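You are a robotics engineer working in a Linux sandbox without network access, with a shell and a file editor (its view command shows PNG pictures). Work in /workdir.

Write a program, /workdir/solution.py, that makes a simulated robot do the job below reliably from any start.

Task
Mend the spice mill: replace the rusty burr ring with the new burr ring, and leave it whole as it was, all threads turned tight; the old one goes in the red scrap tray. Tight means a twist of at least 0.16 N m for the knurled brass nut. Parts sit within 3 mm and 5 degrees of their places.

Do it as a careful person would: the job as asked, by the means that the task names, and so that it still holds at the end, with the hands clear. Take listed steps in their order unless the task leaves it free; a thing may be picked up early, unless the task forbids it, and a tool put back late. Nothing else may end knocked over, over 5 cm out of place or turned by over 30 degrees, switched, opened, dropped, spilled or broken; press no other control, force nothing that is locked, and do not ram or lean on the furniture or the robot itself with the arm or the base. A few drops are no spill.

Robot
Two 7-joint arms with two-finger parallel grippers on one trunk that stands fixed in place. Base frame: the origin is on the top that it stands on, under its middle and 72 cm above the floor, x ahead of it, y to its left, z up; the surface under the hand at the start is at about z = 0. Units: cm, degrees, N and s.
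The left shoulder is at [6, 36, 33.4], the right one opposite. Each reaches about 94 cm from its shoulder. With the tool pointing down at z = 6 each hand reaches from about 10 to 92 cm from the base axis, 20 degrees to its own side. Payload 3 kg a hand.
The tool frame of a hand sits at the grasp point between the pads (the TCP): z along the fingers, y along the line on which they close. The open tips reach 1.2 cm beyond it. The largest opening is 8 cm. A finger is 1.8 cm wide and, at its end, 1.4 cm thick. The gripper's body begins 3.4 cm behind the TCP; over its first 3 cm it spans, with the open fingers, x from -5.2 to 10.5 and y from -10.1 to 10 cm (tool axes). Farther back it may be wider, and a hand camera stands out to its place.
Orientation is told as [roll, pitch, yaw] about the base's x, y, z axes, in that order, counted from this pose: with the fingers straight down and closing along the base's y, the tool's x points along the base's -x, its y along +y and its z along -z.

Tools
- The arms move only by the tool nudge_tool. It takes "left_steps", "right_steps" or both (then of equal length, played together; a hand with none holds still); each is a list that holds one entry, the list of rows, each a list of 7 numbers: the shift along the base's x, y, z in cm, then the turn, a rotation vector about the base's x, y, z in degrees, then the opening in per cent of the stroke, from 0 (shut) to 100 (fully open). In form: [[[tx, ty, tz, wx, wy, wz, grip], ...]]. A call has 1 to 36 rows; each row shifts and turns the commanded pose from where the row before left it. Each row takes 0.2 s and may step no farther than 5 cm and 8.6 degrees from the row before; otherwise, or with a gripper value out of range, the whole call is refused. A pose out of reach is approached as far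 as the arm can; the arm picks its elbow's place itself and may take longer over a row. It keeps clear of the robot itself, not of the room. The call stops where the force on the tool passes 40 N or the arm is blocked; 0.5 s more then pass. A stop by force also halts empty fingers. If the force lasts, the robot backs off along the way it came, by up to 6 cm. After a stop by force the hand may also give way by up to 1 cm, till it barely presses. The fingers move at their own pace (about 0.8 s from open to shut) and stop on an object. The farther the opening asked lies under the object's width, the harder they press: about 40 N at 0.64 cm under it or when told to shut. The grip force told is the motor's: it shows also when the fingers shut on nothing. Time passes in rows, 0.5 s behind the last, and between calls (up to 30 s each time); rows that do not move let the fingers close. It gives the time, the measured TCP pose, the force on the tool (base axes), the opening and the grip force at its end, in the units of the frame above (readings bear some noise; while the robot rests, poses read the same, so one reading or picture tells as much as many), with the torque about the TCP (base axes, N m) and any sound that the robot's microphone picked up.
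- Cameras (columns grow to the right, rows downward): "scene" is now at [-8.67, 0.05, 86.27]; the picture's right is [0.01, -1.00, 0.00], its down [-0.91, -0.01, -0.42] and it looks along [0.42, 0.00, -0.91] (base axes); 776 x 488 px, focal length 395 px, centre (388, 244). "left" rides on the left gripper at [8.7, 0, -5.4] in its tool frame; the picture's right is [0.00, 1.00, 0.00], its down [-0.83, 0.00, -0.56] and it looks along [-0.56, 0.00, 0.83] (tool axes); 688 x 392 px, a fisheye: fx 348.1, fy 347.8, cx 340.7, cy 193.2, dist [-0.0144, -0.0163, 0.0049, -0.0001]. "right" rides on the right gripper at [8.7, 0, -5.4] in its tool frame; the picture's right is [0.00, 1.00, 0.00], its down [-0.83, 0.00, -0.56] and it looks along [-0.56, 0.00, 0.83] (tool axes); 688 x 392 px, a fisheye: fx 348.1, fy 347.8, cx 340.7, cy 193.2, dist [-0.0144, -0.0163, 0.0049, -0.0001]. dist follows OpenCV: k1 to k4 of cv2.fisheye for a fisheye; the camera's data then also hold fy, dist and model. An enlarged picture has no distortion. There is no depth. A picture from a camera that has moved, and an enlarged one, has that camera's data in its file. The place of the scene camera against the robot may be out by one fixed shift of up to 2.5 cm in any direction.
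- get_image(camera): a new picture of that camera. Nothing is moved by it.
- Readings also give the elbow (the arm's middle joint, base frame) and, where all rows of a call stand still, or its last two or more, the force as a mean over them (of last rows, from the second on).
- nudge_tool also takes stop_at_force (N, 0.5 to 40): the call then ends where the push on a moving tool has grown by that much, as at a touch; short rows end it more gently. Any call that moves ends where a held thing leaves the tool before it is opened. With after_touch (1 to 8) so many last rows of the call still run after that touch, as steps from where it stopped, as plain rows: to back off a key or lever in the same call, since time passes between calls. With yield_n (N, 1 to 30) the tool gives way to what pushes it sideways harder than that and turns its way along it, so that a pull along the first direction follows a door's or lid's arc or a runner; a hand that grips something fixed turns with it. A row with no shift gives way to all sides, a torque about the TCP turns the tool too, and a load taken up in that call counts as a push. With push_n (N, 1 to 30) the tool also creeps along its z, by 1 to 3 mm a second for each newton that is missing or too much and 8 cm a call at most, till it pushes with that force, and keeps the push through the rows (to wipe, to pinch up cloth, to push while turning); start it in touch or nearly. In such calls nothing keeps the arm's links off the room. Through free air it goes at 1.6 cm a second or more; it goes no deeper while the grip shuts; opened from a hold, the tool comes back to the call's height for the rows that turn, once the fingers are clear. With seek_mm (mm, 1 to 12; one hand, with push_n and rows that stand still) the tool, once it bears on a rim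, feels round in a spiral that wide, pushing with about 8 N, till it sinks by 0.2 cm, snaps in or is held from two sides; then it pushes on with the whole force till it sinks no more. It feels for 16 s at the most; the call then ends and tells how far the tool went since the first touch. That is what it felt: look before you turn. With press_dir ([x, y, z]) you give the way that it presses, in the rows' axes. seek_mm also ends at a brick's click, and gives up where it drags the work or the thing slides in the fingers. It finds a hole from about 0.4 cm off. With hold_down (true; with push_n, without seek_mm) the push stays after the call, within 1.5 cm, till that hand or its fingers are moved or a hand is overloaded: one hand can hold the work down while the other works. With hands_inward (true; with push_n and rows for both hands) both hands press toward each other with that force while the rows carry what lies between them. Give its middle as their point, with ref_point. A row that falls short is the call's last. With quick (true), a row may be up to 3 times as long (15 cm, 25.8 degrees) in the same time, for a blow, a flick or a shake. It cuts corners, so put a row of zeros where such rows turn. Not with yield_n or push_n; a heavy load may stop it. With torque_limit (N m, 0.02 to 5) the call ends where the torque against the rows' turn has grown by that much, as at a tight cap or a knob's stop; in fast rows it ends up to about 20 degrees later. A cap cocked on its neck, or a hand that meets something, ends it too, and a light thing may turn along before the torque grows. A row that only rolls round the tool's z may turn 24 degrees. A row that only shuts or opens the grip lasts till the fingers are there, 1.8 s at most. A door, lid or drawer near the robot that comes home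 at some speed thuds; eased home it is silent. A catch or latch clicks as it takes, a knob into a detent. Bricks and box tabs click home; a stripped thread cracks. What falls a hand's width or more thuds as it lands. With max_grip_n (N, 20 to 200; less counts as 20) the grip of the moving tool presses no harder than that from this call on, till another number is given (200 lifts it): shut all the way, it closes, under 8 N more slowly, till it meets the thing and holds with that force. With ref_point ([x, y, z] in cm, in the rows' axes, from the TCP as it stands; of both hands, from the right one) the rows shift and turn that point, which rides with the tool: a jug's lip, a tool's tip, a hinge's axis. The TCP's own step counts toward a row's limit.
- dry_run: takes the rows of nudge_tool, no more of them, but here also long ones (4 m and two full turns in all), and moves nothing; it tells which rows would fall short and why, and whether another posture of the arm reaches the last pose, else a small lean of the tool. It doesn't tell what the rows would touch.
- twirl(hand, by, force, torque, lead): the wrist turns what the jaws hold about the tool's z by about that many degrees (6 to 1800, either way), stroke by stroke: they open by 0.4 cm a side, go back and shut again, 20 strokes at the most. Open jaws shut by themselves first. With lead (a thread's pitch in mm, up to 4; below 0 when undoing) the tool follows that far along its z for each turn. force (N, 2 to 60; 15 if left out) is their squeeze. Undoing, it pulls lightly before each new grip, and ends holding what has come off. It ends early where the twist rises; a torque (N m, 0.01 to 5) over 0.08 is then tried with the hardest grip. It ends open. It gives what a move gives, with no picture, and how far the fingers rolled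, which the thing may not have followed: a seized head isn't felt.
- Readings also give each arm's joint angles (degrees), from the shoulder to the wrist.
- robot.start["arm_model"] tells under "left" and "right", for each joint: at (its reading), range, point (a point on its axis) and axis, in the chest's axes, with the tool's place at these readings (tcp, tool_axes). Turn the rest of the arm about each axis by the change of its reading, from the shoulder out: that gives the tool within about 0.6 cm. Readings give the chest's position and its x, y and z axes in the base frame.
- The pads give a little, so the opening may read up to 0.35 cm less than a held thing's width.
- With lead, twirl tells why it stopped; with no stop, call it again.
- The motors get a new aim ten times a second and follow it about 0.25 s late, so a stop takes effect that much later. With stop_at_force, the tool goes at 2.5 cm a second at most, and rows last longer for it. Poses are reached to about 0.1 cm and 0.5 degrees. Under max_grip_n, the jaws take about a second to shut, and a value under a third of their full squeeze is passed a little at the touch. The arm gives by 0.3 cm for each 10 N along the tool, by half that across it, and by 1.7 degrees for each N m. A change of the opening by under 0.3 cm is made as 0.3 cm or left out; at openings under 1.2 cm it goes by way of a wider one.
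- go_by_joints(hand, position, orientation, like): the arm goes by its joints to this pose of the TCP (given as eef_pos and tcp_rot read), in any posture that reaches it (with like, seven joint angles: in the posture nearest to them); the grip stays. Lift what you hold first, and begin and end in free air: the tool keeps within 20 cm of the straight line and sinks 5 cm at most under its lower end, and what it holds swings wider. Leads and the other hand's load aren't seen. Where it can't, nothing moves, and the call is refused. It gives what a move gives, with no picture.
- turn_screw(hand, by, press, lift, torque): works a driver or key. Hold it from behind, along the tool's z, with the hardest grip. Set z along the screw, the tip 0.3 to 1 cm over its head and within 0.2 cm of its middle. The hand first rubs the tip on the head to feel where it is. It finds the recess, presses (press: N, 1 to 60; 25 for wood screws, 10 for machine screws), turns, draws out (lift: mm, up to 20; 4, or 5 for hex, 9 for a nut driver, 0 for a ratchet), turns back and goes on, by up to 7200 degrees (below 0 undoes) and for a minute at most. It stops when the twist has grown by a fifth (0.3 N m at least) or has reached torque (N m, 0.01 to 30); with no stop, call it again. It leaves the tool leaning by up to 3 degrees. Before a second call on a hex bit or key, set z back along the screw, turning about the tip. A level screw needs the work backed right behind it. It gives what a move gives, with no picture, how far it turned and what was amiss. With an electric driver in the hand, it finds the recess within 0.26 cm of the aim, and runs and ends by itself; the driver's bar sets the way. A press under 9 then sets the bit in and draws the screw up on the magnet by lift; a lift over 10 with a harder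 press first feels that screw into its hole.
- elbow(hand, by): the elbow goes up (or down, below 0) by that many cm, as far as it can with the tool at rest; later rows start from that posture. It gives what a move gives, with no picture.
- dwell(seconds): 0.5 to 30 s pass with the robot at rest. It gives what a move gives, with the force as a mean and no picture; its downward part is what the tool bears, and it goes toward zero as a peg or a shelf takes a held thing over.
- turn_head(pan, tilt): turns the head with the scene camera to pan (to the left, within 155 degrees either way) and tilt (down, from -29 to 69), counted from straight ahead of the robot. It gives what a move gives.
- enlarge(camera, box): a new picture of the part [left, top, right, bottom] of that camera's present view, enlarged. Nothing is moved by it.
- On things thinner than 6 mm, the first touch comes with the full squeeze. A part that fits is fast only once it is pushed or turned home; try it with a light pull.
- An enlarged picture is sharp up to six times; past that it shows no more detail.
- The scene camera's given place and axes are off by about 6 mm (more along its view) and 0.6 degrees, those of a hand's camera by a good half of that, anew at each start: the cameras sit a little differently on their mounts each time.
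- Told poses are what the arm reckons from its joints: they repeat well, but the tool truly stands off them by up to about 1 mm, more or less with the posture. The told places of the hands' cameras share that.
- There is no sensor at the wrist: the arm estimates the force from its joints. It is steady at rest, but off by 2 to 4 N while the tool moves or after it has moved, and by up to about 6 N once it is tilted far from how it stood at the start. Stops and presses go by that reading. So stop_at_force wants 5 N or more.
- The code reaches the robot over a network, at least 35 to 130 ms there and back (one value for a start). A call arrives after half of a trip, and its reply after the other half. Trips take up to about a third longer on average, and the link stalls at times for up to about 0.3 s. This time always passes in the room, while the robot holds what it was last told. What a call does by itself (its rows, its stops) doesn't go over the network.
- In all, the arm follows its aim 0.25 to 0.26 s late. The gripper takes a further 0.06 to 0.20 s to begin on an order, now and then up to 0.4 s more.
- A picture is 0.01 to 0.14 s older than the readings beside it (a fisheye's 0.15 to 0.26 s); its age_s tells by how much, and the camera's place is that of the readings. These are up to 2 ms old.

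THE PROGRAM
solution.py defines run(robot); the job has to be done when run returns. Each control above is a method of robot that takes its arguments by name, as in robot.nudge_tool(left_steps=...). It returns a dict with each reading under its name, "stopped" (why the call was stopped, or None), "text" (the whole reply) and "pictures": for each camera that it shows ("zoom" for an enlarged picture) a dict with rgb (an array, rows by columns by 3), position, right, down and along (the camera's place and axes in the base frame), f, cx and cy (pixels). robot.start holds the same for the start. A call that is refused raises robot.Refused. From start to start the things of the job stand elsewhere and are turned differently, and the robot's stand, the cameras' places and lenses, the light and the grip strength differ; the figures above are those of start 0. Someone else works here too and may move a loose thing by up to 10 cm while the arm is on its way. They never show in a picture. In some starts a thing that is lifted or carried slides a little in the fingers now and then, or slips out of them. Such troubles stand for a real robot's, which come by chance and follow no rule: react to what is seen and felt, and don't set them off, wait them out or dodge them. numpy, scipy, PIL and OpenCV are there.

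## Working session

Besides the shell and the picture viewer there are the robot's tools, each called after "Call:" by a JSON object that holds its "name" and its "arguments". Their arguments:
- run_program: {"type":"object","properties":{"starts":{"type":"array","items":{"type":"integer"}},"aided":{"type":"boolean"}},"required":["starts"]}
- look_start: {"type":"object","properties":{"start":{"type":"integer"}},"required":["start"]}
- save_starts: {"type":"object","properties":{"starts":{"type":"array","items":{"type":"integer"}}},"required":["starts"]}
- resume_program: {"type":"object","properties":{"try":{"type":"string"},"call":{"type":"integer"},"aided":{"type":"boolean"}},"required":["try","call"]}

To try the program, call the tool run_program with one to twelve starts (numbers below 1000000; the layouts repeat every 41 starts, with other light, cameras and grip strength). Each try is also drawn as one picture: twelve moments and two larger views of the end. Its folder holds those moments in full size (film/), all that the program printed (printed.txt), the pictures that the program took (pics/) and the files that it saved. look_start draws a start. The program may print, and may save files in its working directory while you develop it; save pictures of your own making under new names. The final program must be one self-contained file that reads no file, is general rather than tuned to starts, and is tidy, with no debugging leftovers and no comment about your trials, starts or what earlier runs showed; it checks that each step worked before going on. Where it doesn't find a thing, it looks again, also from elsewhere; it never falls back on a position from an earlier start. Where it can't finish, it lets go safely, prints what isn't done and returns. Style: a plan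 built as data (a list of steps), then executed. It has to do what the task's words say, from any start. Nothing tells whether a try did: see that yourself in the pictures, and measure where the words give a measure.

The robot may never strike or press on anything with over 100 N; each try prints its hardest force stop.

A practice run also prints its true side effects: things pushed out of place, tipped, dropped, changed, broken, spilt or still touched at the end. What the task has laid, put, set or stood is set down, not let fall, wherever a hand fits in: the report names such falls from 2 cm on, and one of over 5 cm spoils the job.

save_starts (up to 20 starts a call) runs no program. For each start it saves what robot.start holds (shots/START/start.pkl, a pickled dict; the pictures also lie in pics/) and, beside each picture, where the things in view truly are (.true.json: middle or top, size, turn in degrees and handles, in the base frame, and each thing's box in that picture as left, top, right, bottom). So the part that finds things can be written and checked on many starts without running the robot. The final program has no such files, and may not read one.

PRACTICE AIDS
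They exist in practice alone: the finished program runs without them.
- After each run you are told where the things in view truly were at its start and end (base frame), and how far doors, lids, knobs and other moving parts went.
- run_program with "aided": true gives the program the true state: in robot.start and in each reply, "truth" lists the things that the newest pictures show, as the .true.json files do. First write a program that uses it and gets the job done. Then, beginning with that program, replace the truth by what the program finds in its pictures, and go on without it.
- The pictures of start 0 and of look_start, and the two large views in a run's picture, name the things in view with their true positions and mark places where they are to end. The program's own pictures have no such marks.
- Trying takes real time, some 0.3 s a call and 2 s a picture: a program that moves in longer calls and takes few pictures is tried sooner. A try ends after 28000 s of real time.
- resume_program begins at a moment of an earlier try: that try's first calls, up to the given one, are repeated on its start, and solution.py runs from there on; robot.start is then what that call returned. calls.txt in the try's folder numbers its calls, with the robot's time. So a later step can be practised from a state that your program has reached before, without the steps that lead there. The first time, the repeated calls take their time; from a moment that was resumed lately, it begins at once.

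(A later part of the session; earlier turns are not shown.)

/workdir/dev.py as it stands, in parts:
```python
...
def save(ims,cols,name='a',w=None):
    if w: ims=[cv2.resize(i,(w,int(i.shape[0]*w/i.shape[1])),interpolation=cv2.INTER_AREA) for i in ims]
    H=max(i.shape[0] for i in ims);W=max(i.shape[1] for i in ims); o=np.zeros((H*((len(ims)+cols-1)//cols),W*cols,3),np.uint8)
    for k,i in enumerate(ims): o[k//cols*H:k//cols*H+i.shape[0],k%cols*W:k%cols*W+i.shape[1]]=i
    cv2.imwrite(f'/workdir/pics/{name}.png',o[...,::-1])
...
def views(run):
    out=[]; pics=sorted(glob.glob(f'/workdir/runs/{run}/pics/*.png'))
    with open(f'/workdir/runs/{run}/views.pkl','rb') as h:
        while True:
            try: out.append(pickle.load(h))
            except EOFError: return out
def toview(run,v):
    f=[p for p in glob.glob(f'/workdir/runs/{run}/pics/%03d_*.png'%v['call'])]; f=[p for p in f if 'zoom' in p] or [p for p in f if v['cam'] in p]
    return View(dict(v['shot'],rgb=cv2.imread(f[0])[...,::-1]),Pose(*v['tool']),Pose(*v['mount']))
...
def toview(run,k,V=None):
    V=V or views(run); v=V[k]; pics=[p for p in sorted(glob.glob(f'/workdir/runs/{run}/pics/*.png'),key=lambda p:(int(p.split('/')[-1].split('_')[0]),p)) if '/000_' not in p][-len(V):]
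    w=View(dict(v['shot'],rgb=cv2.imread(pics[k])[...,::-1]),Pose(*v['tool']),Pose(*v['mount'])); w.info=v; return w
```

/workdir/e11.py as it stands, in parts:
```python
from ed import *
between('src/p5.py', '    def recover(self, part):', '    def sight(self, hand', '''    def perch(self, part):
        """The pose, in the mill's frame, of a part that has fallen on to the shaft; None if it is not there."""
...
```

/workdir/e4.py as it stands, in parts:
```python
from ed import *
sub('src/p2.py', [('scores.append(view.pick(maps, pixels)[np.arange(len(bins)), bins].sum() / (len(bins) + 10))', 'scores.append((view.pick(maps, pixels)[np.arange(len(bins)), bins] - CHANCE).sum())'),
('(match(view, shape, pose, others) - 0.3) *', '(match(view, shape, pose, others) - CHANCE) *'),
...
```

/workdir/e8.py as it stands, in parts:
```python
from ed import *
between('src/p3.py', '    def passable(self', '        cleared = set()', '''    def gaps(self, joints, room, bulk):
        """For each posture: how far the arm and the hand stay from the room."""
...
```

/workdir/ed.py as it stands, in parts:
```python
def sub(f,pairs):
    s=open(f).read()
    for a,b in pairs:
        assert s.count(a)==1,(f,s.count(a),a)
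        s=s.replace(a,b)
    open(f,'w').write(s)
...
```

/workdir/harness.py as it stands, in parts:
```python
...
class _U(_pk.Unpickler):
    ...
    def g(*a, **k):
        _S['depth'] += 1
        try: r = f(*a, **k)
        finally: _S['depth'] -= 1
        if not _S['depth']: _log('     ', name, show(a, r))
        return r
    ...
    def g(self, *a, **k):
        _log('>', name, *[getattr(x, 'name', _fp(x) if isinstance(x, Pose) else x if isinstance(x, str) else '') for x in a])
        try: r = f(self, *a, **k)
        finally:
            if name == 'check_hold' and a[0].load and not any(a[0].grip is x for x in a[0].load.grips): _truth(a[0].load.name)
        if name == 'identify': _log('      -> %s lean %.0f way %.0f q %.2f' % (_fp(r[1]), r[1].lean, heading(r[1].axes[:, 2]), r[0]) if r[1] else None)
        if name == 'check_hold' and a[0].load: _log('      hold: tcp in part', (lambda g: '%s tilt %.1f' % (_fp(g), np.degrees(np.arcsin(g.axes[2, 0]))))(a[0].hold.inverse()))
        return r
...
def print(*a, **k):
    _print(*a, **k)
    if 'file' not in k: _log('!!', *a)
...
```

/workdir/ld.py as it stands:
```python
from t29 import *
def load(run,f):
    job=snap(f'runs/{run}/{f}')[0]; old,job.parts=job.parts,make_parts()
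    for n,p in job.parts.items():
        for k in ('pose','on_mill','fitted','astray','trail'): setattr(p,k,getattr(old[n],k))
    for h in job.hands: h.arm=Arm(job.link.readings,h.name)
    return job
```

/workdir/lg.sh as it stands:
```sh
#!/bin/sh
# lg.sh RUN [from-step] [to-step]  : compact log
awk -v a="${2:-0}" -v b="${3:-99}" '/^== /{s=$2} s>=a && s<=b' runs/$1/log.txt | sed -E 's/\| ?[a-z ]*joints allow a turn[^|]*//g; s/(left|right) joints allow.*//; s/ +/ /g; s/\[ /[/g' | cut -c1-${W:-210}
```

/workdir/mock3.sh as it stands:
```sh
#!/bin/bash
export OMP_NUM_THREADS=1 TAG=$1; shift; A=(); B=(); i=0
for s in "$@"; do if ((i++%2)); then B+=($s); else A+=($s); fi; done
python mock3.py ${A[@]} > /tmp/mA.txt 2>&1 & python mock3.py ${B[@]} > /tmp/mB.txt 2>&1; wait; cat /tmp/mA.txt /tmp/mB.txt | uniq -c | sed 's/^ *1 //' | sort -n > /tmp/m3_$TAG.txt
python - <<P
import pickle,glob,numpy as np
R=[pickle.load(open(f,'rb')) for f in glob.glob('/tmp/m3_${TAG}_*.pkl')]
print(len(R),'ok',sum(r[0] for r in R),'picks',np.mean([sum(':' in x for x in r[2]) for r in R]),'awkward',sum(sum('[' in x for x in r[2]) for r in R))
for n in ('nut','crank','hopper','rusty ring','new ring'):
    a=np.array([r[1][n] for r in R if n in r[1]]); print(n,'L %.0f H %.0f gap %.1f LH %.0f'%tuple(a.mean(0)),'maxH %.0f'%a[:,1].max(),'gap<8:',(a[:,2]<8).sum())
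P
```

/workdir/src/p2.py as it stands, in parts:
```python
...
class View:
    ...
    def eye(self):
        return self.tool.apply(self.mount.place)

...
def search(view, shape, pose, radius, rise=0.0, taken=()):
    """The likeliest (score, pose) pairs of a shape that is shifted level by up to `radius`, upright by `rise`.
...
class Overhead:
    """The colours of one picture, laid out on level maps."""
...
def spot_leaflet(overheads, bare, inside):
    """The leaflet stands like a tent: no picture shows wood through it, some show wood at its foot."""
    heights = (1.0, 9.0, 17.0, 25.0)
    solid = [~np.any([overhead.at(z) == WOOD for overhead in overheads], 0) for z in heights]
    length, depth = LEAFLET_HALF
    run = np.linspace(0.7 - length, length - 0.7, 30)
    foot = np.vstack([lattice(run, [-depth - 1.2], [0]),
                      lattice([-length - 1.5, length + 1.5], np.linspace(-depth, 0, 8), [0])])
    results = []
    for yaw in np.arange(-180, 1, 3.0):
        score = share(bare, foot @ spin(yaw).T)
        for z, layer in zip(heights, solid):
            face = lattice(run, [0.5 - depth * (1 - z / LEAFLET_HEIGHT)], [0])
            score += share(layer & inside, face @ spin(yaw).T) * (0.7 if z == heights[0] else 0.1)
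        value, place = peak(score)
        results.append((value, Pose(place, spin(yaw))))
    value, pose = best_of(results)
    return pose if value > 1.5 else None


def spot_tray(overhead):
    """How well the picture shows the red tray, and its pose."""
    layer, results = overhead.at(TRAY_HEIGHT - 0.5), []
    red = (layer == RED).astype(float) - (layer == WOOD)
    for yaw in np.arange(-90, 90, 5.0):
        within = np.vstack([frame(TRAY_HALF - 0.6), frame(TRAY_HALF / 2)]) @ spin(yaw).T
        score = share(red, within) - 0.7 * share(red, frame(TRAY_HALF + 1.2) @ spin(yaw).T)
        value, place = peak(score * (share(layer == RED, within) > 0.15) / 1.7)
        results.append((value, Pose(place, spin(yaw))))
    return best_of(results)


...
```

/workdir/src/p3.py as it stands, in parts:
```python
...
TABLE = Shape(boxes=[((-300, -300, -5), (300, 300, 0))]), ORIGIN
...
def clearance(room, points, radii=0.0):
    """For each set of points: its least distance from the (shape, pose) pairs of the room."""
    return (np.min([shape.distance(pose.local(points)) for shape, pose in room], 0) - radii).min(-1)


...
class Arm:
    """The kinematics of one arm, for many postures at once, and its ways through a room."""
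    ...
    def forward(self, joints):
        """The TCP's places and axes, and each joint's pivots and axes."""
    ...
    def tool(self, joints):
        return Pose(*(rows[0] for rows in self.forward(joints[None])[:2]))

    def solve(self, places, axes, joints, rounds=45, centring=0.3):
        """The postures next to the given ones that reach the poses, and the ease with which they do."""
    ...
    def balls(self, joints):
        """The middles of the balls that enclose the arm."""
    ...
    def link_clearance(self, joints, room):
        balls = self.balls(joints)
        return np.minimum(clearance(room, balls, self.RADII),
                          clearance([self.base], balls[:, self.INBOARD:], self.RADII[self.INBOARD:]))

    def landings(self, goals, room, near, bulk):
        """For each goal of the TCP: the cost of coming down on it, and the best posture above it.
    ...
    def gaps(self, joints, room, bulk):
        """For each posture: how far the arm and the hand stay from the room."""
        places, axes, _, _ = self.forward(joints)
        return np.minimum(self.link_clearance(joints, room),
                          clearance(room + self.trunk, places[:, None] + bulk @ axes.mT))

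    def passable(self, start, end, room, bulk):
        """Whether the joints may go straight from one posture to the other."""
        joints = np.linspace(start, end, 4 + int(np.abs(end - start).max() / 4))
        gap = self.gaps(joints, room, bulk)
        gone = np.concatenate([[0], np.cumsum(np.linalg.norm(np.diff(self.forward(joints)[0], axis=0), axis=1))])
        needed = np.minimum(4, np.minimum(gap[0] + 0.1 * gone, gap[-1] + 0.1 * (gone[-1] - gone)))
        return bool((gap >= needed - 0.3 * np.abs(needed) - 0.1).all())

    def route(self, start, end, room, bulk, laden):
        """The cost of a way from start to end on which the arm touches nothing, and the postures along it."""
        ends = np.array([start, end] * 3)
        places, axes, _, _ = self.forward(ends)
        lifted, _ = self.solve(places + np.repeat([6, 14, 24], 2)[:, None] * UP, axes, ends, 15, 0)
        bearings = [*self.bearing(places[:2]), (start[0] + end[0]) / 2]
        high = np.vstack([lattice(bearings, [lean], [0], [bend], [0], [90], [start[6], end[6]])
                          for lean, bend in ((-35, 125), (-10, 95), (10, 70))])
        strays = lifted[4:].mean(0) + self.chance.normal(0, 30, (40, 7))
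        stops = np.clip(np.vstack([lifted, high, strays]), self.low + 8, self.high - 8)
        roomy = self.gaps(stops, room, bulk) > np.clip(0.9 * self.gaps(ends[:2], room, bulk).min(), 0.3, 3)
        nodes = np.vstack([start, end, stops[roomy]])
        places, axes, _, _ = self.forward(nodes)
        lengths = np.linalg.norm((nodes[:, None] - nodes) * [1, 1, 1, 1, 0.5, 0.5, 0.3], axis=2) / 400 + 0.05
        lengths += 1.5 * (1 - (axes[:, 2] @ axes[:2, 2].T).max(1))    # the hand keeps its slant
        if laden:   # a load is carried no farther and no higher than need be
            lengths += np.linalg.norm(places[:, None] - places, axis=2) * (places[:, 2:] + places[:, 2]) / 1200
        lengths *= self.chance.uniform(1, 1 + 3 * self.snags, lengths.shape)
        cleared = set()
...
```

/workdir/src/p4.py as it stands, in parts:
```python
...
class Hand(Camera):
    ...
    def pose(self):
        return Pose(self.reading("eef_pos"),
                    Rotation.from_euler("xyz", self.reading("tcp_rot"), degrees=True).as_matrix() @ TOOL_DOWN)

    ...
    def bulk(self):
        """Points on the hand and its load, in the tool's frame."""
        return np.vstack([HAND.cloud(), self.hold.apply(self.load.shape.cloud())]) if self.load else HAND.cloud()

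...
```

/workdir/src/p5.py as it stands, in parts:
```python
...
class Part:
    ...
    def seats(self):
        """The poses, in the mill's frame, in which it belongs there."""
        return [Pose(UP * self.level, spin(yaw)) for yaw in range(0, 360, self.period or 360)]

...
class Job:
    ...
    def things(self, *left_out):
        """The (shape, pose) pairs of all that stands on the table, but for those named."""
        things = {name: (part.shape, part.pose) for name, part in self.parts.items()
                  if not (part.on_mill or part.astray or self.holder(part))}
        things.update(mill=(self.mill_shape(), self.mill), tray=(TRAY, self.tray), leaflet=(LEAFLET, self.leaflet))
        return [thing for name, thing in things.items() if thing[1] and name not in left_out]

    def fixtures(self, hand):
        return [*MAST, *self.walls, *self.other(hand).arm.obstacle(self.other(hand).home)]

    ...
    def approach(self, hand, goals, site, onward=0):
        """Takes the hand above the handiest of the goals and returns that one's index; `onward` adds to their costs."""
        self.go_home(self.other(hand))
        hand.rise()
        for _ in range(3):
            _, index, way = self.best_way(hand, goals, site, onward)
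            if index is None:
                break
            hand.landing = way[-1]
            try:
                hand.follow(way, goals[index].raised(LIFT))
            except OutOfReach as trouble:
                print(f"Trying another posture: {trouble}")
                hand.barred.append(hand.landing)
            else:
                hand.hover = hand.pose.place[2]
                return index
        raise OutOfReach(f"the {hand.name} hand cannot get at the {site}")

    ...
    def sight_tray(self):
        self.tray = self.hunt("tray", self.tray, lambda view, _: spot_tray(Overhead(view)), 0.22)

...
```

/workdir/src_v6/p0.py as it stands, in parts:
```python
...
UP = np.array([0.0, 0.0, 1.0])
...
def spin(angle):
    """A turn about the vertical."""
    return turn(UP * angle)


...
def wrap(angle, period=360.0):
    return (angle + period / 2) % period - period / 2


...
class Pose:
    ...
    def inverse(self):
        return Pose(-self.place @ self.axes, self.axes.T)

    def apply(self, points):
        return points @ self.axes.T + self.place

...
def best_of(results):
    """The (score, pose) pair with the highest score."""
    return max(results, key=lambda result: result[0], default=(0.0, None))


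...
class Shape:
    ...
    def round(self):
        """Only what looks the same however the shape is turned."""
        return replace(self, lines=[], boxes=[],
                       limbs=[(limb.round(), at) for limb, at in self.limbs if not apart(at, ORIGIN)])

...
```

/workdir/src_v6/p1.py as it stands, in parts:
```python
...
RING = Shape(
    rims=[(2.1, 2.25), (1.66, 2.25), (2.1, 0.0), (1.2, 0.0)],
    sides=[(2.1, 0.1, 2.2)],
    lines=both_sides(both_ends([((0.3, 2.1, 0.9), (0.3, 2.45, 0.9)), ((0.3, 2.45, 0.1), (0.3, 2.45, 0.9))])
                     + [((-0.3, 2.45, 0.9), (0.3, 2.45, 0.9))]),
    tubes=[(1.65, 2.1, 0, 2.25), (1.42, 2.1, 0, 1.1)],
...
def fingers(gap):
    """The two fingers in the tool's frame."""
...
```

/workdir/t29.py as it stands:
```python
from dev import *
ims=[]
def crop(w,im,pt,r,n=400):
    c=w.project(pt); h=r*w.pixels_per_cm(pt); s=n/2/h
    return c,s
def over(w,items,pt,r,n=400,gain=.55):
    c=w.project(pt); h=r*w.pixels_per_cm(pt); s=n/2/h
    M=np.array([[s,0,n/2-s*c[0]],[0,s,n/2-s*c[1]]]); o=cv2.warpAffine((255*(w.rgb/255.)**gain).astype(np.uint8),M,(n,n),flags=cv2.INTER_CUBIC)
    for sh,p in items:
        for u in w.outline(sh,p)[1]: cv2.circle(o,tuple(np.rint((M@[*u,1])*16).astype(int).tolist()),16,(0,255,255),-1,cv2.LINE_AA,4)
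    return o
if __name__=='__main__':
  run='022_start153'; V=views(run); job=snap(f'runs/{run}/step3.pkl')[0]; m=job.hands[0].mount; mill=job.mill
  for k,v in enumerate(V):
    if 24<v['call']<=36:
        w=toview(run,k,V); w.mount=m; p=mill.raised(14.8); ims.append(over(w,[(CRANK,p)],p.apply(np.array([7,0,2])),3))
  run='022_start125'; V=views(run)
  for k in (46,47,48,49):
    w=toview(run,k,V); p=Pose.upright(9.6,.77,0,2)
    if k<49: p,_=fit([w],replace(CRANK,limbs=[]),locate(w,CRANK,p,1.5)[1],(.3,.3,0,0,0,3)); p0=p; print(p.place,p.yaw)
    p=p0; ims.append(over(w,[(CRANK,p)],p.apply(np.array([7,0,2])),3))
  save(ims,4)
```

```bash
cd /workdir && F='enlarge\|get_image\|dwell\|evidence\|> identify\|locate_tipped\|fit (\|locate (\|locate_held'; W=230 ./lg.sh 042_start274 6 6 | grep -v "$F" | cut -c1-200 | head -40; echo; W=260 ./lg.sh 042_start279 6 6 | grep -v "$F" | grep -B14 -A22 'does not come' | cut -c1-240
```

```text
== 6 put the rusty ring in the scrap tray calls 130
 truth green spi [24.9, -25.8, 8.6] -37.0; new burr [39.8, -29.8, 1.1] 174.0; brass hop [33.9, -11.1, 2.7] 120.0; steel cra [42.9, -19.9, 1.9] -22.0; knurled b [24.8, -8.0, 1.0] -22.0; rusty bur [24.9
> pick left rusty ring 
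 #131 t387 nudge l [33.89, -10.99, 15.28] [0.0, -0.1, 30.0] F [-0.2, -0.3, -0.4] gap 6.05 
 #132 t389 go_by l [24.87, -25.81, 27.48] [-0.1, 44.8, 15.1] F [0.5, -0.7, 0.1] gap 6.05 q [59 26 4 95 44 76 60] d2 
 #133 t390 go_by l [24.91, -25.72, 21.49] [0.0, 45.1, 15.1] F [0.0, -1.6, -0.4] gap 6.05 q [58 31 4 97 44 71 56] d2 
 #136 t396 nudge l {'stop_at_force': 7.0} [24.89, -25.78, 12.34] [0.0, 45.0, 15.2] F [0.9, -1.8, -1.5] gap 6.05 
 match 0.74
 #139 t398 nudge l {'stop_at_force': 7.0} [24.88, -25.8, 11.5] [0.0, 45.0, 15.2] F [0.5, 0.2, -1.1] gap 6.05 
 #140 t400 nudge l [24.88, -25.81, 11.5] [0.0, 45.0, 15.2] F [0.8, 0.2, -1.1] gap 4.13 
 #141 t402 nudge l [24.89, -25.73, 21.58] [0.0, 45.0, 15.2] F [0.9, 0.0, -1.8] gap 4.13 
> check_hold left
 hold: tcp in part (-0.03 -0.04 2.58|52.8^45.0) tilt 45.0
 #144 t406 cpu1.4 go_by l [24.96, -25.67, 27.46] [0.1, 45.0, 15.2] F [0.8, -1.4, -2.1] gap 4.13 q [58 26 4 95 43 76 60] d1 
 REFUSED go_by_joints was refused: it found no way there; nothing moved [52. -40. 13.] [59. 68. -1. 59. -3. 8. -175.]
 #145 t409 nudge l [32.78, -29.09, 22.16] [-28.0, 15.3, -34.6] F [0.2, -0.5, -3.3] gap 4.13 
 #146 t412 nudge l [39.96, -32.17, 18.26] [-15.7, -16.0, -76.8] F [-0.4, 0.4, -1.5] gap 4.13 
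 #147 t416 nudge l [46.34, -35.01, 15.56] [16.4, -15.7, -131.5] F [-0.8, 2.1, -1.5] gap 4.13 
 #148 t419 nudge l [50.37, -37.49, 14.13] [29.2, 14.7, -178.0] F [0.4, 0.1, -1.8] gap 4.13 
 #149 t423 nudge l [52.05, -40.1, 12.92] [0.0, 45.0, 122.7] F [-0.9, 0.5, -1.7] gap 4.13 
> hunt tray (52.00 -40.00 0.00|-35.0^0.0) 
 spot_tray 0.65 (52.50 -40.50 0.00|-35.0^0.0)
!! put the rusty ring in the scrap tray: the left hand cannot get at the tray
> bring right rusty ring 
> park left right 
 #152 t457 cpu29.9 go_by l [35.25, -22.83, 14.55] [-0.6, 14.2, -167.2] F [-0.5, 1.0, -0.9] gap 4.13 q [59 31 8 104 -26 46 -83] d0 
 #153 t459 go_by l [18.97, 13.1, 18.56] [0.2, 45.1, -89.9] F [0.0, -0.2, -0.3] gap 4.09 q [66 -7 4 151 -14 79 -12] d3 
 #154 t460 go_by l [18.98, 13.06, 12.6] [-0.1, 45.2, -90.1] F [0.0, 0.4, -0.7] gap 4.09 q [66 3 4 152 -15 69 -9] d4 
> check_hold left
 hold: tcp in part (-0.05 -0.04 2.65|49.6^45.0) tilt 45.0
> set_down left (19.00 13.00 0.00|-139.6^0.0)
 #157 t466 nudge l {'stop_at_force': 7.0} [19.0, 13.06, 3.58] [-0.3, 44.8, -90.2] F [0.1, -0.7, -0.9] gap 4.09 
 #158 t468 nudge l {'stop_at_force': 7.0} [19.01, 13.02, 2.53] [0.3, 44.7, -89.8] F [0.8, -0.2, 1.6] gap 4.09 stopped in row 7 (left hand): the force on the tool changed by as much as was asked; the c
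 #159 t469 nudge l [19.01, 13.02, 2.52] [0.3, 44.7, -89.8] F [0.4, 0.2, 1.3] gap 5.98 
 #160 t471 nudge l [18.97, 13.1, 12.62] [0.0, 45.0, -90.0] F [0.2, 0.5, -0.5] gap 5.98 
 #161 t472 nudge l [18.98, 13.09, 12.61] [0.0, 45.0, -90.0] F [0.2, 0.7, -0.5] gap 7.98 
 #164 t474 nudge l [18.98, 13.09, 12.6] [0.0, 45.0, -90.0] F [0.3, 0.5, -0.7] gap 5.98 
> pick right rusty ring 
 #165 t476 nudge r [27.24, -24.73, 72.21] [-0.1, 21.7, 27.8] F [0.3, 0.9, -1.1] gap 5.98 
 #166 t477 go_by l [18.91, 13.06, 18.59] [0.0, 44.9, -90.0] F [-0.9, 0.1, 1.0] gap 5.98 q [66 -7 5 152 -14 79 -12] d1 

 truth rusty bur [37.0, 13.0, 11.1] -142.0;
 hold: tcp in part (-0.02 -0.00 2.48|-97.9^55.0) tilt 55.0
 #168 t473 cpu5.9 go_by r [23.27, -22.85, 29.6] [38.0, 55.1, 47.5] F [-0.4, 0.6, -0.8] gap 4.12 q [22 -14 -1 146 16 110 -10] d0 
 #169 t475 go_by r [21.42, -57.56, 18.84] [-0.1, 55.2, -48.2] F [1.0, 0.6, -1.7] gap 4.12 q [-34 3 -18 142 -3 90 -3] d13 
 #170 t476 go_by r [21.51, -57.51, 12.87] [-0.2, 55.0, -48.0] F [-2.1, -0.9, -2.0] gap 4.12 q [-46 11 -6 143 -2 81 -2] d2 
> hunt tray (21.50 -57.50 0.00|-70.0^0.0) 
 spot_tray 0.45 (21.50 -55.50 0.00|-50.0^0.0)
 #173 t480 cpu1.4 go_by r [21.51, -55.52, 12.91] [-0.1, 55.0, -42.9] F [0.0, -1.9, -0.6] gap 4.12 q [-44 9 -4 146 -4 80 -3] d1 
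> check_hold right
 truth rusty bur [21.5, -55.5, 11.6] 55.0;
 hold: tcp in part (-0.02 -0.02 2.39|-98.0^55.0) tilt 55.0
> set_down right (21.50 -55.50 0.40|55.0^0.0)
 #176 t485 nudge r {'stop_at_force': 7.0} [21.46, -55.52, 3.82] [-0.2, 54.6, -43.2] F [-2.4, -0.7, 2.0] gap 4.12 
 #177 t486 nudge r {'stop_at_force': 7.0} [21.54, -55.6, 3.76] [0.0, 54.1, -43.0] F [-2.0, -1.5, 4.8] gap 4.12 stopped in row 3 (right hand): the force on the tool changed by as much as was asked; the commanded pose now lies on the row's li
!! put the rusty ring in the scrap tray: the rusty ring does not come to rest where it should
 #178 t488 nudge r [21.5, -55.55, 12.82] [-0.4, 55.0, -43.4] F [-2.4, -1.9, -3.9] gap 4.12 
 #179 t490 go_by r [21.5, -55.54, 12.8] [-0.4, 55.0, -43.4] F [-2.1, -2.1, -3.5] gap 4.12 q [-43 9 -5 146 -4 80 -3] d2 
> hunt tray (21.50 -55.50 0.00|-50.0^0.0) 
 spot_tray 0.43 (21.00 -57.50 0.00|-70.0^0.0)
 #182 t493 cpu1.1 go_by r [20.96, -57.49, 12.79] [0.0, 55.1, -63.0] F [-2.1, -2.3, -2.6] gap 4.12 q [-59 11 1 144 4 81 2] d2 
> check_hold right
 truth rusty bur [21.0, -57.5, 11.6] 35.0;
 hold: tcp in part (-0.02 -0.02 2.38|-98.0^55.0) tilt 55.0
> set_down right (21.00 -57.50 0.40|35.0^0.0)
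 #185 t499 nudge r {'stop_at_force': 7.0} [21.02, -57.49, 3.87] [0.0, 55.0, -62.9] F [-0.8, 1.1, -0.2] gap 4.12 
 #186 t501 nudge r {'stop_at_force': 7.0} [21.02, -57.55, 2.77] [0.0, 55.0, -63.0] F [-1.4, -0.2, 0.8] gap 4.12 stopped in row 8 (right hand): the force on the tool changed by as much as was asked; the commanded pose now lies on the row's l
 #187 t502 nudge r [21.02, -57.55, 2.77] [0.0, 55.0, -63.0] F [-1.4, -0.3, 0.5] gap 6.02 
 #188 t504 nudge r [20.96, -57.52, 12.77] [0.0, 54.9, -63.0] F [-1.8, -0.1, -0.6] gap 6.02 
 #189 t505 nudge r [20.96, -57.53, 12.77] [0.0, 55.0, -63.0] F [-1.8, 0.0, -0.4] gap 8.01 
 #192 t507 nudge r [20.96, -57.52, 12.76] [0.0, 55.0, -63.0] F [-1.9, 0.0, -0.5] gap 5.99 
> hunt tray (21.00 -57.50 0.00|-70.0^0.0) 
 spot_tray 0.65 (21.50 -57.00 0.00|-70.0^0.0)
```

```bash
cd /workdir && cat > t72.py <<'E'
import glob,re,numpy as np
R=[]
for f in sorted(glob.glob('runs/0[34]*/log.txt')):
    L=open(f).read().split('\n'); T=None; hunts=0
    for i,l in enumerate(L):
        m=re.search(r'scrap \[([^\]]*)\] (-?[\d.]+)',l)
        if m and T is None: T=[float(x) for x in m.group(1).split(',')][:2]+[float(m.group(2))]
        if l.startswith('> hunt tray') and T:
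            b=[float(x) for x in re.search(r'\((\S+) (\S+) \S+\|(\S+)\^',l).groups()]
            for x in L[i+1:i+4]:
                m=re.search(r'spot_tray (\S+) \((\S+) (\S+) \S+\|(\S+)\^',x)
                if m:
                    q,a,c,y=map(float,m.groups()); e=lambda a,c,y:(np.hypot(a-T[0],c-T[1]),abs((y-T[2]+90)%180-90))
                    R.append((f.split('/')[1],hunts,q,*e(a,c,y),*e(*b))); break
            hunts+=1
A=np.array([r[1:] for r in R]); print(len(A))
for k in (0,1):
    B=A[A[:,0]==k]; print(k,len(B),'q',np.percentile(B[:,1],[0,10,50]).round(2),'seen err',np.percentile(B[:,2],[50,90,100]).round(1),np.percentile(B[:,3],[50,90,100]),'believed err',np.percentile(B[:,4],[50,90,100]).round(1),np.percentile(B[:,5],[50,90,100]))
for r in R:
    if r[3]>1.3 or r[4]>9: print(r[0],r[1],np.round(r[2:],2))
E
python t72.py
cat > t71.py <<'E'
from ld import *
job=load('042_start262','step7.pkl')
h=job.hands[0]; arm=h.arm; ring=job.parts['new ring']
h.load=ring; g=min(ring.grips,key=lambda g:abs(wrap(g.yaw-82.4))); h.hold=g.inverse()
q0=np.array([30,-7,-4,167,-74,48,-28.]); job.link.readings['left_joint angles']=q0
costs,post=job.landings(h,[job.mill@s@g for s in ring.seats()],'mill'); print(costs,post.round())
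room=[TABLE,*job.fixtures(h),*job.things()]; bulk=h.bulk()
print('gaps',arm.gaps(np.vstack([q0,post]),room,bulk))
_p=Arm.passable; LOG=[]
def p(s,a,b,room,bulk):
    r=_p(s,a,b,room,bulk); LOG.append((a,b,r)); return r
Arm.passable=p
for end in post:
  for k in range(3):
    LOG.clear(); t=time.time(); c,w=arm.route(q0,end,room,bulk,True)
    print('cost %.1f'%c,len(w),'tests',len(LOG),'from start ok/all',sum(r for a,b,r in LOG if np.allclose(a,q0)),sum(1 for a,b,r in LOG if np.allclose(a,q0)),'to end',sum(r for a,b,r in LOG if np.allclose(b,end)),sum(1 for a,b,r in LOG if np.allclose(b,end)),'%.1fs'%(time.time()-t))
  places,axes,_,_=arm.forward(np.array([end]*3)); lifted,_=arm.solve(places+np.array([6,14,24])[:,None]*UP,axes,np.array([end]*3),15,0)
  print(' lifted gaps',arm.gaps(lifted,room,bulk),arm.link_clearance(lifted,room))
  pts=arm.tool(end).apply(bulk); print(' hand gaps',[round(float(clearance([x],pts)),1) for x in room+arm.trunk], len(room))
E
OMP_NUM_THREADS=1 python t71.py
```

```text
104
0 59 q [0.45 0.55 0.64] seen err [0.5 0.9 1.8] [ 2.  6. 89.] believed err [0.6 1.2 3.3] [2. 4. 6.]
1 36 q [0.43 0.69 0.74] seen err [0.4 1.  1.6] [2. 3. 6.] believed err [0.6 1.  1.8] [ 2.  6. 89.]
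036_start138 0 [0.61 1.58 0.   1.   0.  ]
036_start138 1 [0.56 1.58 0.   1.58 0.  ]
036_start138 2 [0.58 1.58 0.   1.58 0.  ]
036_start138 3 [0.59 1.58 0.   1.58 0.  ]
036_start138 4 [0.6  1.58 0.   1.58 0.  ]
036_start138 5 [0.59 1.58 0.   1.58 0.  ]
036_start138 6 [0.6  1.58 0.   1.58 0.  ]
036_start138 7 [0.59 1.58 0.   1.58 0.  ]
042_start254 0 [ 0.56  1.56 89.    0.41  1.  ]
042_start279 0 [ 0.45  1.81 19.    0.28  1.  ]
[2.072 0.88 ] [[ 70.  15.  -3. 124.  91.  20.  69.]
 [ 58.  54.  26.  57. -33. 117. -16.]]
gaps [4.662 2.476 2.476]
cost inf 0 tests 29 from start ok/all 1 15 to end 0 2 0.7s
cost inf 0 tests 12 from start ok/all 0 12 to end 0 1 0.4s
cost inf 0 tests 10 from start ok/all 0 10 to end 0 1 0.3s
 lifted gaps [6.935 6.896 6.961] [6.935 6.896 6.961]
 hand gaps [19.0, 22.9, 24.3, 61.5, 36.7, 75.2, 16.5, 15.0, 18.5, 24.6, 32.4, 34.0, 33.9, 42.3, 43.5, 48.3, 48.2, 54.2, 54.2, 51.3, 46.9, 36.3, 29.7, 19.3, 18.5, 21.9, 2.5, 26.9, 6.4, 42.4, 39.0, 13.1] 29
cost inf 0 tests 19 from start ok/all 0 19 to end 0 1 0.5s
cost inf 0 tests 14 from start ok/all 0 14 to end 0 1 0.4s
cost inf 0 tests 19 from start ok/all 0 19 to end 0 1 0.5s
 lifted gaps [ 6.523  6.386 -0.725] [ 6.749  6.386 -0.725]
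 hand gaps [19.0, 27.2, 28.7, 67.6, 44.5, 69.1, 9.9, 10.7, 9.8, 17.3, 26.2, 30.7, 30.5, 40.2, 42.8, 48.4, 47.8, 54.2, 54.1, 51.4, 46.9, 36.2, 27.5, 19.9, 19.1, 22.6, 2.5, 24.7, 12.6, 51.4, 48.0, 6.5] 29
```

```bash
cd /workdir && python - <<'E'
from ed import *
sub('src/p3.py',[('''        strays = lifted[4:].mean(0) + self.chance.normal(0, 30, (40, 7))
        stops = np.clip(np.vstack([lifted, high, strays]), self.low + 8, self.high - 8)
''','''        strays = [middle + self.chance.normal(0, spread, (count, 7))
                  for middle, spread, count in ((lifted[4:].mean(0), 30, 40), (start, 20, 25), (end, 20, 25))]
        stops = np.clip(np.vstack([lifted, high, *strays]), self.low + 8, self.high - 8)
''')])
E
OMP_NUM_THREADS=1 python t71.py | grep cost
cat > t73.py <<'E'
from ld import *
for run,yaw in (('042_start254',69),('042_start279',-69)):
    V=views(run); L=open(f'runs/{run}/log.txt').read().split('\n'); i=next(i for i,l in enumerate(L) if l.startswith('> hunt tray')); call=int(L[i+1].split()[0][1:])
    k=next(k for k,v in enumerate(V) if v['call']==call); v=toview(run,k,V); info=v.info
    v.blinds=[(fingers(info['gap']),v.tool),(RING,Pose(*info['load'][1:]))]
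    global best_of; b=best_of; best_of=lambda r:r
    res=spot_tray(Overhead(v)); best_of=b
    print(run,[(int(p.yaw),round(s,2),*p.place[:2].tolist()) for s,p in res if abs(wrap(p.yaw-yaw,180))<5 or s==max(x[0] for x in res)])
    cv2.imwrite(f'/tmp/{run}.png',v.rgb[...,::-1])
E
OMP_NUM_THREADS=1 python t73.py; python -c "
from PIL import Image
a,b=Image.open('/tmp/042_start254.png'),Image.open('/tmp/042_start279.png');o=Image.new('RGB',(2*a.width,a.height));o.paste(a,(0,0));o.paste(b,(a.width,0));o.save('/tmp/tr.png')"
```

```text
cost inf 0 tests 95 from start ok/all 3 26 to end 0 4 2.5s
cost 5.4 4 tests 58 from start ok/all 3 16 to end 1 6 1.7s
cost 3.4 3 tests 22 from start ok/all 2 9 to end 1 4 0.7s
cost inf 0 tests 68 from start ok/all 2 24 to end 0 3 1.7s
cost inf 0 tests 39 from start ok/all 1 20 to end 0 2 1.0s
cost inf 0 tests 47 from start ok/all 1 24 to end 0 2 1.2sTraceback (most recent call last):
  File "/workdir/t73.py", line 8, in <module>
    print(run,[(int(p.yaw),round(s,2),*p.place[:2].tolist()) for s,p in res if abs(wrap(p.yaw-yaw,180))<5 or s==max(x[0] for x in res)])
                                                                 ^^^
TypeError: cannot unpack non-iterable float object
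Traceback (most recent call last):
  File "<string>", line 3, in <module>
    a,b=Image.open('/tmp/042_start254.png'),Image.open('/tmp/042_start279.png');o=Image.new('RGB',(2*a.width,a.height));o.paste(a,(0,0));o.paste(b,(a.width,0));o.save('/tmp/tr.png')
        ~~~~~~~~~~^^^^^^^^^^^^^^^^^^^^^^^^^
FileNotFoundError: [Errno 2] No such file or directory: '/tmp/042_start254.png'
```

View /tmp/tr.png

```text
The path /tmp/tr.png does not exist. Please provide a valid path.
```

```bash
cd /workdir && cat >> t71.py <<'E'
print('---- why')
LOG.clear(); arm.route(q0,post[0],room,bulk,True); arm.route(q0,post[1],room,bulk,True)
for a,b,r in [x for x in LOG if np.allclose(x[0],q0)][:14]+[x for x in LOG if not np.allclose(x[0],q0)][:14]:
    J=np.linspace(a,b,25); g=arm.gaps(J,room,bulk); i=g.argmin(); P_,A_,_,_=arm.forward(J[i:i+1]); pts=P_[:,None]+bulk@A_.mT
    hg=[float(clearance([x],pts)[0]) for x in room+arm.trunk]; lg=[float(clearance([x],arm.balls(J[i:i+1]),arm.RADII)[0]) for x in room]; own=clearance([arm.base],arm.balls(J[i:i+1])[:,4:],arm.RADII[4:])[0]
    print(r,a.round().astype(int),b.round().astype(int),'i',i,'min %.1f ends %.1f %.1f'%(g[i],g[0],g[-1]),'hand',np.argmin(hg),'%.1f'%min(hg),'link',np.argmin(lg),'%.1f'%min(lg),'own %.1f'%own)
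E
OMP_NUM_THREADS=1 python t71.py | sed -n '/why/,$p'; sed -i "1s/.*/exec(open('dev.py').read())/" t73.py; OMP_NUM_THREADS=1 python t73.py; python -c "
from PIL import Image
a,b=Image.open('/tmp/042_start254.png'),Image.open('/tmp/042_start279.png');o=Image.new('RGB',(2*a.width,a.height));o.paste(a,(0,0));o.paste(b,(a.width,0));o.save('/tmp/tr.png')"
```

```text
---- why
True [ 30  -7  -4 167 -74  48 -28] [ 20   7  24 166 -73  48  16] i 24 min 2.9 ends 4.7 2.9 hand 0 2.9 link 28 4.1 own 6.2
False [ 30  -7  -4 167 -74  48 -28] [ 70  15  -3 124  91  20  69] i 8 min -4.0 ends 4.7 2.5 hand 28 0.0 link 28 -4.0 own 15.0
True [ 30  -7  -4 167 -74  48 -28] [ 42  -4 -17 163 -47  60 -19] i 24 min 3.7 ends 4.7 3.7 hand 4 3.7 link 28 4.3 own 7.9
True [ 30  -7  -4 167 -74  48 -28] [ 25 -11  -3 166 -82  42 -36] i 24 min 4.2 ends 4.7 4.2 hand 4 4.2 link 3 5.7 own 4.7
False [ 30  -7  -4 167 -74  48 -28] [ 71   8  -4 126  78  21  83] i 7 min -3.1 ends 4.7 6.9 hand 28 0.0 link 28 -3.1 own 12.9
False [ 30  -7  -4 167 -74  48 -28] [ 57  -5   8 166 -62  85 -61] i 11 min 2.5 ends 4.7 5.0 hand 28 2.5 link 28 5.0 own 5.1
False [ 30  -7  -4 167 -74  48 -28] [ 28  14  38 123  81  42  54] i 9 min -4.1 ends 4.7 7.7 hand 28 0.0 link 28 -4.1 own 16.3
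False [ 30  -7  -4 167 -74  48 -28] [ 59 -13   6 166 -41   8  60] i 15 min 0.0 ends 4.7 3.8 hand 28 0.0 link 28 4.5 own 5.7
False [ 30  -7  -4 167 -74  48 -28] [ 71   0  -6 126  59  24 101] i 7 min -2.0 ends 4.7 6.9 hand 28 0.0 link 28 -2.0 own 12.4
False [ 30  -7  -4 167 -74  48 -28] [ 41  -3  17 134 -41  27  36] i 9 min -1.8 ends 4.7 5.9 hand 28 0.0 link 28 -1.8 own 10.8
False [ 30  -7  -4 167 -74  48 -28] [ 74 -11 -20 137 102  40  79] i 9 min 0.0 ends 4.7 6.1 hand 28 0.0 link 28 0.4 own 14.2
False [ 30  -7  -4 167 -74  48 -28] [ 11  -4  33 139 -83  74 -16] i 11 min -0.3 ends 4.7 4.2 hand 28 3.8 link 28 -0.3 own 10.4
True [ 30  -7  -4 167 -74  48 -28] [ 37   9   3 166 -74  55  -3] i 24 min 3.7 ends 4.7 3.7 hand 0 3.7 link 28 4.7 own 6.4
False [ 30  -7  -4 167 -74  48 -28] [ 58  54  26  57 -33 117 -16] i 7 min -4.2 ends 4.7 2.5 hand 28 0.0 link 28 -4.2 own 18.3
False [ 20   7  24 166 -73  48  16] [ 70  15  -3 124  91  20  69] i 8 min -3.9 ends 2.9 2.5 hand 28 0.0 link 28 -3.9 own 16.0
False [ 42  -4 -17 163 -47  60 -19] [ 70  15  -3 124  91  20  69] i 10 min -4.1 ends 3.7 2.5 hand 28 0.0 link 28 -4.1 own 17.9
False [ 25 -11  -3 166 -82  42 -36] [ 70  15  -3 124  91  20  69] i 7 min -1.0 ends 4.2 2.5 hand 28 0.0 link 28 -1.0 own 13.3
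False [ 20   7  24 166 -73  48  16] [ 71   8  -4 126  78  21  83] i 8 min -3.1 ends 2.9 6.9 hand 28 0.0 link 28 -3.1 own 15.2
False [ 42  -4 -17 163 -47  60 -19] [ 71   8  -4 126  78  21  83] i 9 min -3.0 ends 3.7 6.9 hand 28 0.0 link 28 -3.0 own 17.3
False [ 25 -11  -3 166 -82  42 -36] [ 71   8  -4 126  78  21  83] i 7 min -0.3 ends 4.2 6.9 hand 28 0.0 link 28 -0.3 own 12.6
False [ 20   7  24 166 -73  48  16] [ 28  14  38 123  81  42  54] i 9 min -3.7 ends 2.9 7.7 hand 28 0.0 link 28 -3.7 own 17.2
False [ 25 -11  -3 166 -82  42 -36] [ 57  -5   8 166 -62  85 -61] i 14 min 1.4 ends 4.2 5.0 hand 28 1.4 link 28 4.9 own 5.2
False [ 42  -4 -17 163 -47  60 -19] [ 57  -5   8 166 -62  85 -61] i 6 min 2.5 ends 3.7 5.0 hand 30 6.2 link 28 2.5 own 7.3
True [ 20   7  24 166 -73  48  16] [ 59 -13   6 166 -41   8  60] i 14 min 2.9 ends 2.9 3.8 hand 28 2.9 link 28 6.2 own 6.2
False [ 59 -13   6 166 -41   8  60] [ 70  15  -3 124  91  20  69] i 21 min 1.4 ends 3.8 2.5 hand 26 1.4 link 28 7.1 own 18.2
False [ 42  -4 -17 163 -47  60 -19] [ 28  14  38 123  81  42  54] i 10 min -4.7 ends 3.7 7.7 hand 28 0.0 link 28 -4.7 own 18.1
False [ 25 -11  -3 166 -82  42 -36] [ 28  14  38 123  81  42  54] i 9 min -1.2 ends 4.2 7.7 hand 28 0.0 link 28 -1.2 own 16.0
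True [ 20   7  24 166 -73  48  16] [ 57  -5   8 166 -62  85 -61] i 0 min 2.9 ends 2.9 5.0 hand 0 2.9 link 28 4.1 own 6.2
042_start254 [(-19, 0.56, 35.5, -44.0), (65, 0.54, 34.5, -43.0), (70, 0.56, 34.5, -43.5)]
042_start279 [(-70, 0.41, 21.0, -57.0), (-65, 0.38, 21.5, -57.0), (-50, 0.45, 21.5, -55.5)]
```

View /tmp/tr.png

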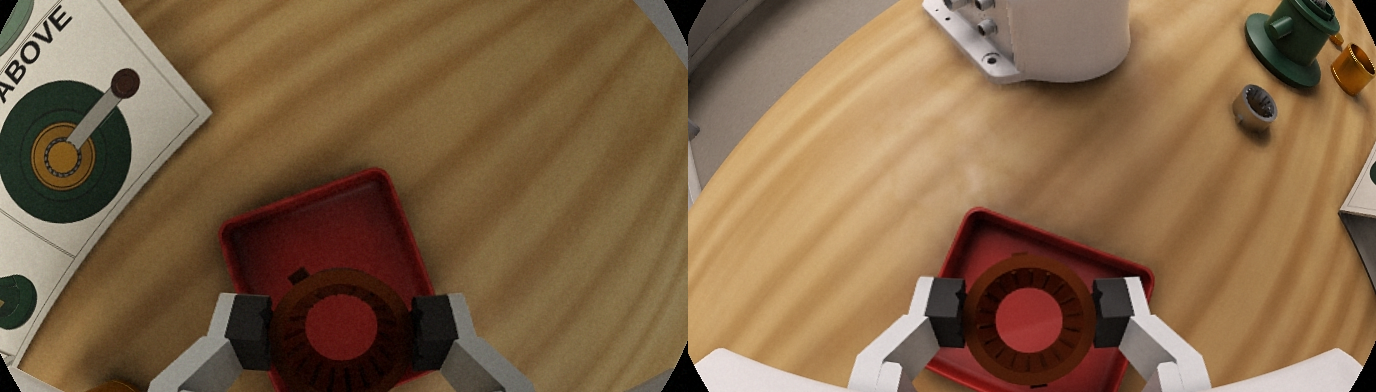

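```bash
cd /workdir && python - <<'E'
from ed import *
sub('src/p3.py',[('''        stops = np.clip(np.vstack([lifted, high, *strays]), self.low + 8, self.high - 8)
''','''        leaning_back = ends - np.repeat([20, 40, 60], 2)[:, None] * np.eye(7)[1]
        stops = np.clip(np.vstack([lifted, leaning_back, high, *strays]), self.low + 8, self.high - 8)
''')])
sub('src/p2.py',[('''def spot_tray(overhead):
    """How well the picture shows the red tray, and its pose."""
''','''def spot_tray(overhead, last=None):
    """How well the picture shows the red tray, and its pose; in doubt it is turned as it was last seen."""
'''),
('''        results.append((value, Pose(place, spin(yaw))))
    return best_of(results)


def spot_mill''','''        unturned = bool(last) and abs(wrap(yaw - last.yaw, 180)) < 8
        results.append((value * (1 + 0.15 * unturned), Pose(place, spin(yaw))))
    return best_of(results)


def spot_mill''')])
sub('src/p5.py',[('spot_tray(Overhead(view)), 0.22)','spot_tray(Overhead(view), self.tray), 0.25)'),
('''            if index is None:
                break
            hand.landing''','''            if index is None:
                continue
            hand.landing''')])
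E
OMP_NUM_THREADS=1 python t71.py | grep cost
```

```text
cost inf 0 tests 99 from start ok/all 3 27 to end 0 4 2.8s
cost 2.5 3 tests 12 from start ok/all 3 7 to end 1 5 0.4s
cost 4.7 4 tests 48 from start ok/all 3 14 to end 1 6 1.5s
cost inf 0 tests 45 from start ok/all 1 23 to end 0 2 1.2s
cost 5.7 3 tests 45 from start ok/all 3 12 to end 1 6 1.1s
cost inf 0 tests 91 from start ok/all 3 25 to end 0 4 2.2s
```

```bash
cd /workdir && cat > t74.py <<'E'
exec(open('t71.py').read().split("_p=Arm")[0])
for d in (10,20,40,60):
    q=q0-d*np.eye(7)[1]; print(d,arm.tool(q).place,arm.gaps(q[None],room,bulk),arm.link_clearance(q[None],room),clearance([arm.base],arm.balls(q[None])[:,4:],arm.RADII[4:]),arm.passable(q0,q,room,bulk))
for dq in ([0,-20,0,-20,0,0,0],[0,-40,0,-30,0,0,0],[0,-30,0,-10,0,0,0],[0,-60,0,-40,0,0,0]):
    q=q0+dq; print(dq,arm.tool(q).place,arm.gaps(q[None],room,bulk),arm.link_clearance(q[None],room),arm.passable(q0,q,room,bulk))
E
OMP_NUM_THREADS=1 python t74.py
```

```text
[2.072 0.88 ] [[ 70.  15.  -3. 124.  91.  20.  69.]
 [ 58.  54.  26.  57. -33. 117. -16.]]
gaps [4.662 2.476 2.476]
10 [39.426 29.398 17.717] [3.363] [3.363] [4.217] True
20 [41.359 28.283 23.555] [-0.334] [-0.334] [4.24] True
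40 [42.471 27.641 35.941] [-7.] [-7.] [5.606] True
60 [39.848 29.155 48.02 ] [-7.] [-7.] [6.645] True
[0, -20, 0, -20, 0, 0, 0] [52.024 23.576 40.434] [-0.334] [-0.334] True
[0, -40, 0, -30, 0, 0, 0] [47.708 26.669 66.049] [-7.] [-7.] True
[0, -30, 0, -10, 0, 0, 0] [47.093 25.732 38.637] [-4.029] [-4.029] True
[0, -60, 0, -40, 0, 0, 0] [31.592 36.466 86.889] [-7.] [-7.] False
```

```bash
cd /workdir && python - <<'E'
from ed import *
sub('src/p3.py',[('''        leaning_back = ends - np.repeat([20, 40, 60], 2)[:, None] * np.eye(7)[1]
        stops = np.clip(np.vstack([lifted, leaning_back, high, *strays]), self.low + 8, self.high - 8)
''','''        stops = np.clip(np.vstack([lifted, high, *strays]), self.low + 8, self.high - 8)
''')])
E
rm /tmp/m3_c_* 2>/dev/null; time ./mock3.sh c 16 1 4 10 19 22 28 36 37 14 ; cut -c1-250 /tmp/m3_c.txt
```

```text
10 ok 10 picks 9.6 awkward 7
nut L 51 H 27 gap 12.9 LH 48 maxH 27 gap<8: 0
crank L 68 H 27 gap 9.4 LH 67 maxH 31 gap<8: 1
hopper L 60 H 28 gap 11.4 LH 63 maxH 28 gap<8: 0
rusty ring L 99 H 25 gap 7.2 LH 83 maxH 30 gap<8: 6
new ring L 74 H 27 gap 8.5 LH 67 maxH 31 gap<8: 5
1 OK r:nut (34,-2) r:cra (34,10) r:hop (31,25) r:rus44 (14,-12) r:new-27 (40,-14) r:new45 r:hop r:cra r:nut | nut L52 H27 g12 cra L54 H27 g9 hop L53 H28 g15 rus L37 H20 g6 new L94 H26 g4
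4 OK l:nut (28,-5) l:cra (19,-10) l:hop (40,-14) l:rus44 (16,0) r:rus44 (48,-48) l:new45 l:hop l:cra l:nut | nut L51 H27 g15 cra L59 H27 g14 hop L51 H27 g10 rus L102 H26 g11 new L37 H26 g11
10 OK l:nut (31,4) l:cra (45,10) l:hop (19,-2) l:rus44 (28,13) r:rus44 (27,-53) l:new-13 (55,22) l:new45 l:hop l:cra l:nut | nut L50 H27 g15 cra L74 H27 g8 hop L51 H28 g14 rus L119 H26 g12 new L149 H27 g7
14 OK r:nut (19,7) r:cra (40,25) r:hop (31,31) r:rus45 (12,-12) r:new55 [tabl 3] (13,16) [new  4] r:new44 r:hop r:cra r:nut | nut L47 H27 g12 cra L44 H27 g10 hop L62 H28 g12 rus L41 H26 g9 new L39 H26 g7
16 OK l:nut (19,-11) l:cra (16,-15) l:hop [tabl 3] (19,-26) l:rus45 (19,13) r:rus22 (45,-47) r:new45 (13,7) [new  5] l:new45 [hopp 3] l:hop l:cra l:nut | nut L46 H27 g12 cra L63 H27 g9 hop L53 H28 g10 rus L127 H21 g2 new L117 H31 g9
19 OK l:nut (34,-14) l:cra (24,-17) l:hop (37,-5) l:rus45 (19,-5) r:rus45 (24,-61) [new  3] l:new22 (22,-5) l:new45 l:hop l:cra l:nut | nut L56 H27 g14 cra L57 H27 g13 hop L78 H28 g10 rus L127 H26 g7 new L93 H26 g12
22 OK l:nut (31,4) l:cra (46,21) l:hop (22,-26) l:rus45 (37,22) r:rus21 (28,-65) l:new45 l:hop l:cra l:nut | nut L49 H27 g13 cra L99 H27 g8 hop L53 H28 g12 rus L142 H30 g2 new L45 H26 g2
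28 OK l:nut (25,-8) l:cra (18,-7) l:hop (43,-20) l:rus45 (25,4) r:rus45 (52,-40) l:new-14 [tabl 3] (40,-38) l:new44 l:hop l:cra l:nut | nut L50 H27 g12 cra L71 H27 g11 hop L65 H28 g9 rus L112 H26 g7 new L40 H26 g15
36 OK l:nut (16,-8) l:cra (34,-32) l:hop (34,-17) l:rus45 (52,-26) r:rus44 (43,-48) l:new22 (43,-35) l:new45 l:hop l:cra l:nut | nut L54 H27 g11 cra L115 H31 g0 hop L56 H28 g9 rus L65 H26 g7 new L47 H26 g10
37 OK l:nut (34,-5) l:cra (31,-17) l:hop (43,7) l:rus45 (25,4) r:rus44 (28,-64) l:new-13 (22,1) l:new45 l:hop l:cra l:nut | nut L50 H27 g15 cra L46 H27 g12 hop L83 H28 g13 rus L115 H26 g8 new L83 H26 g7
real	6m57.641s
user	11m10.198s
sys	0m1.305s
```

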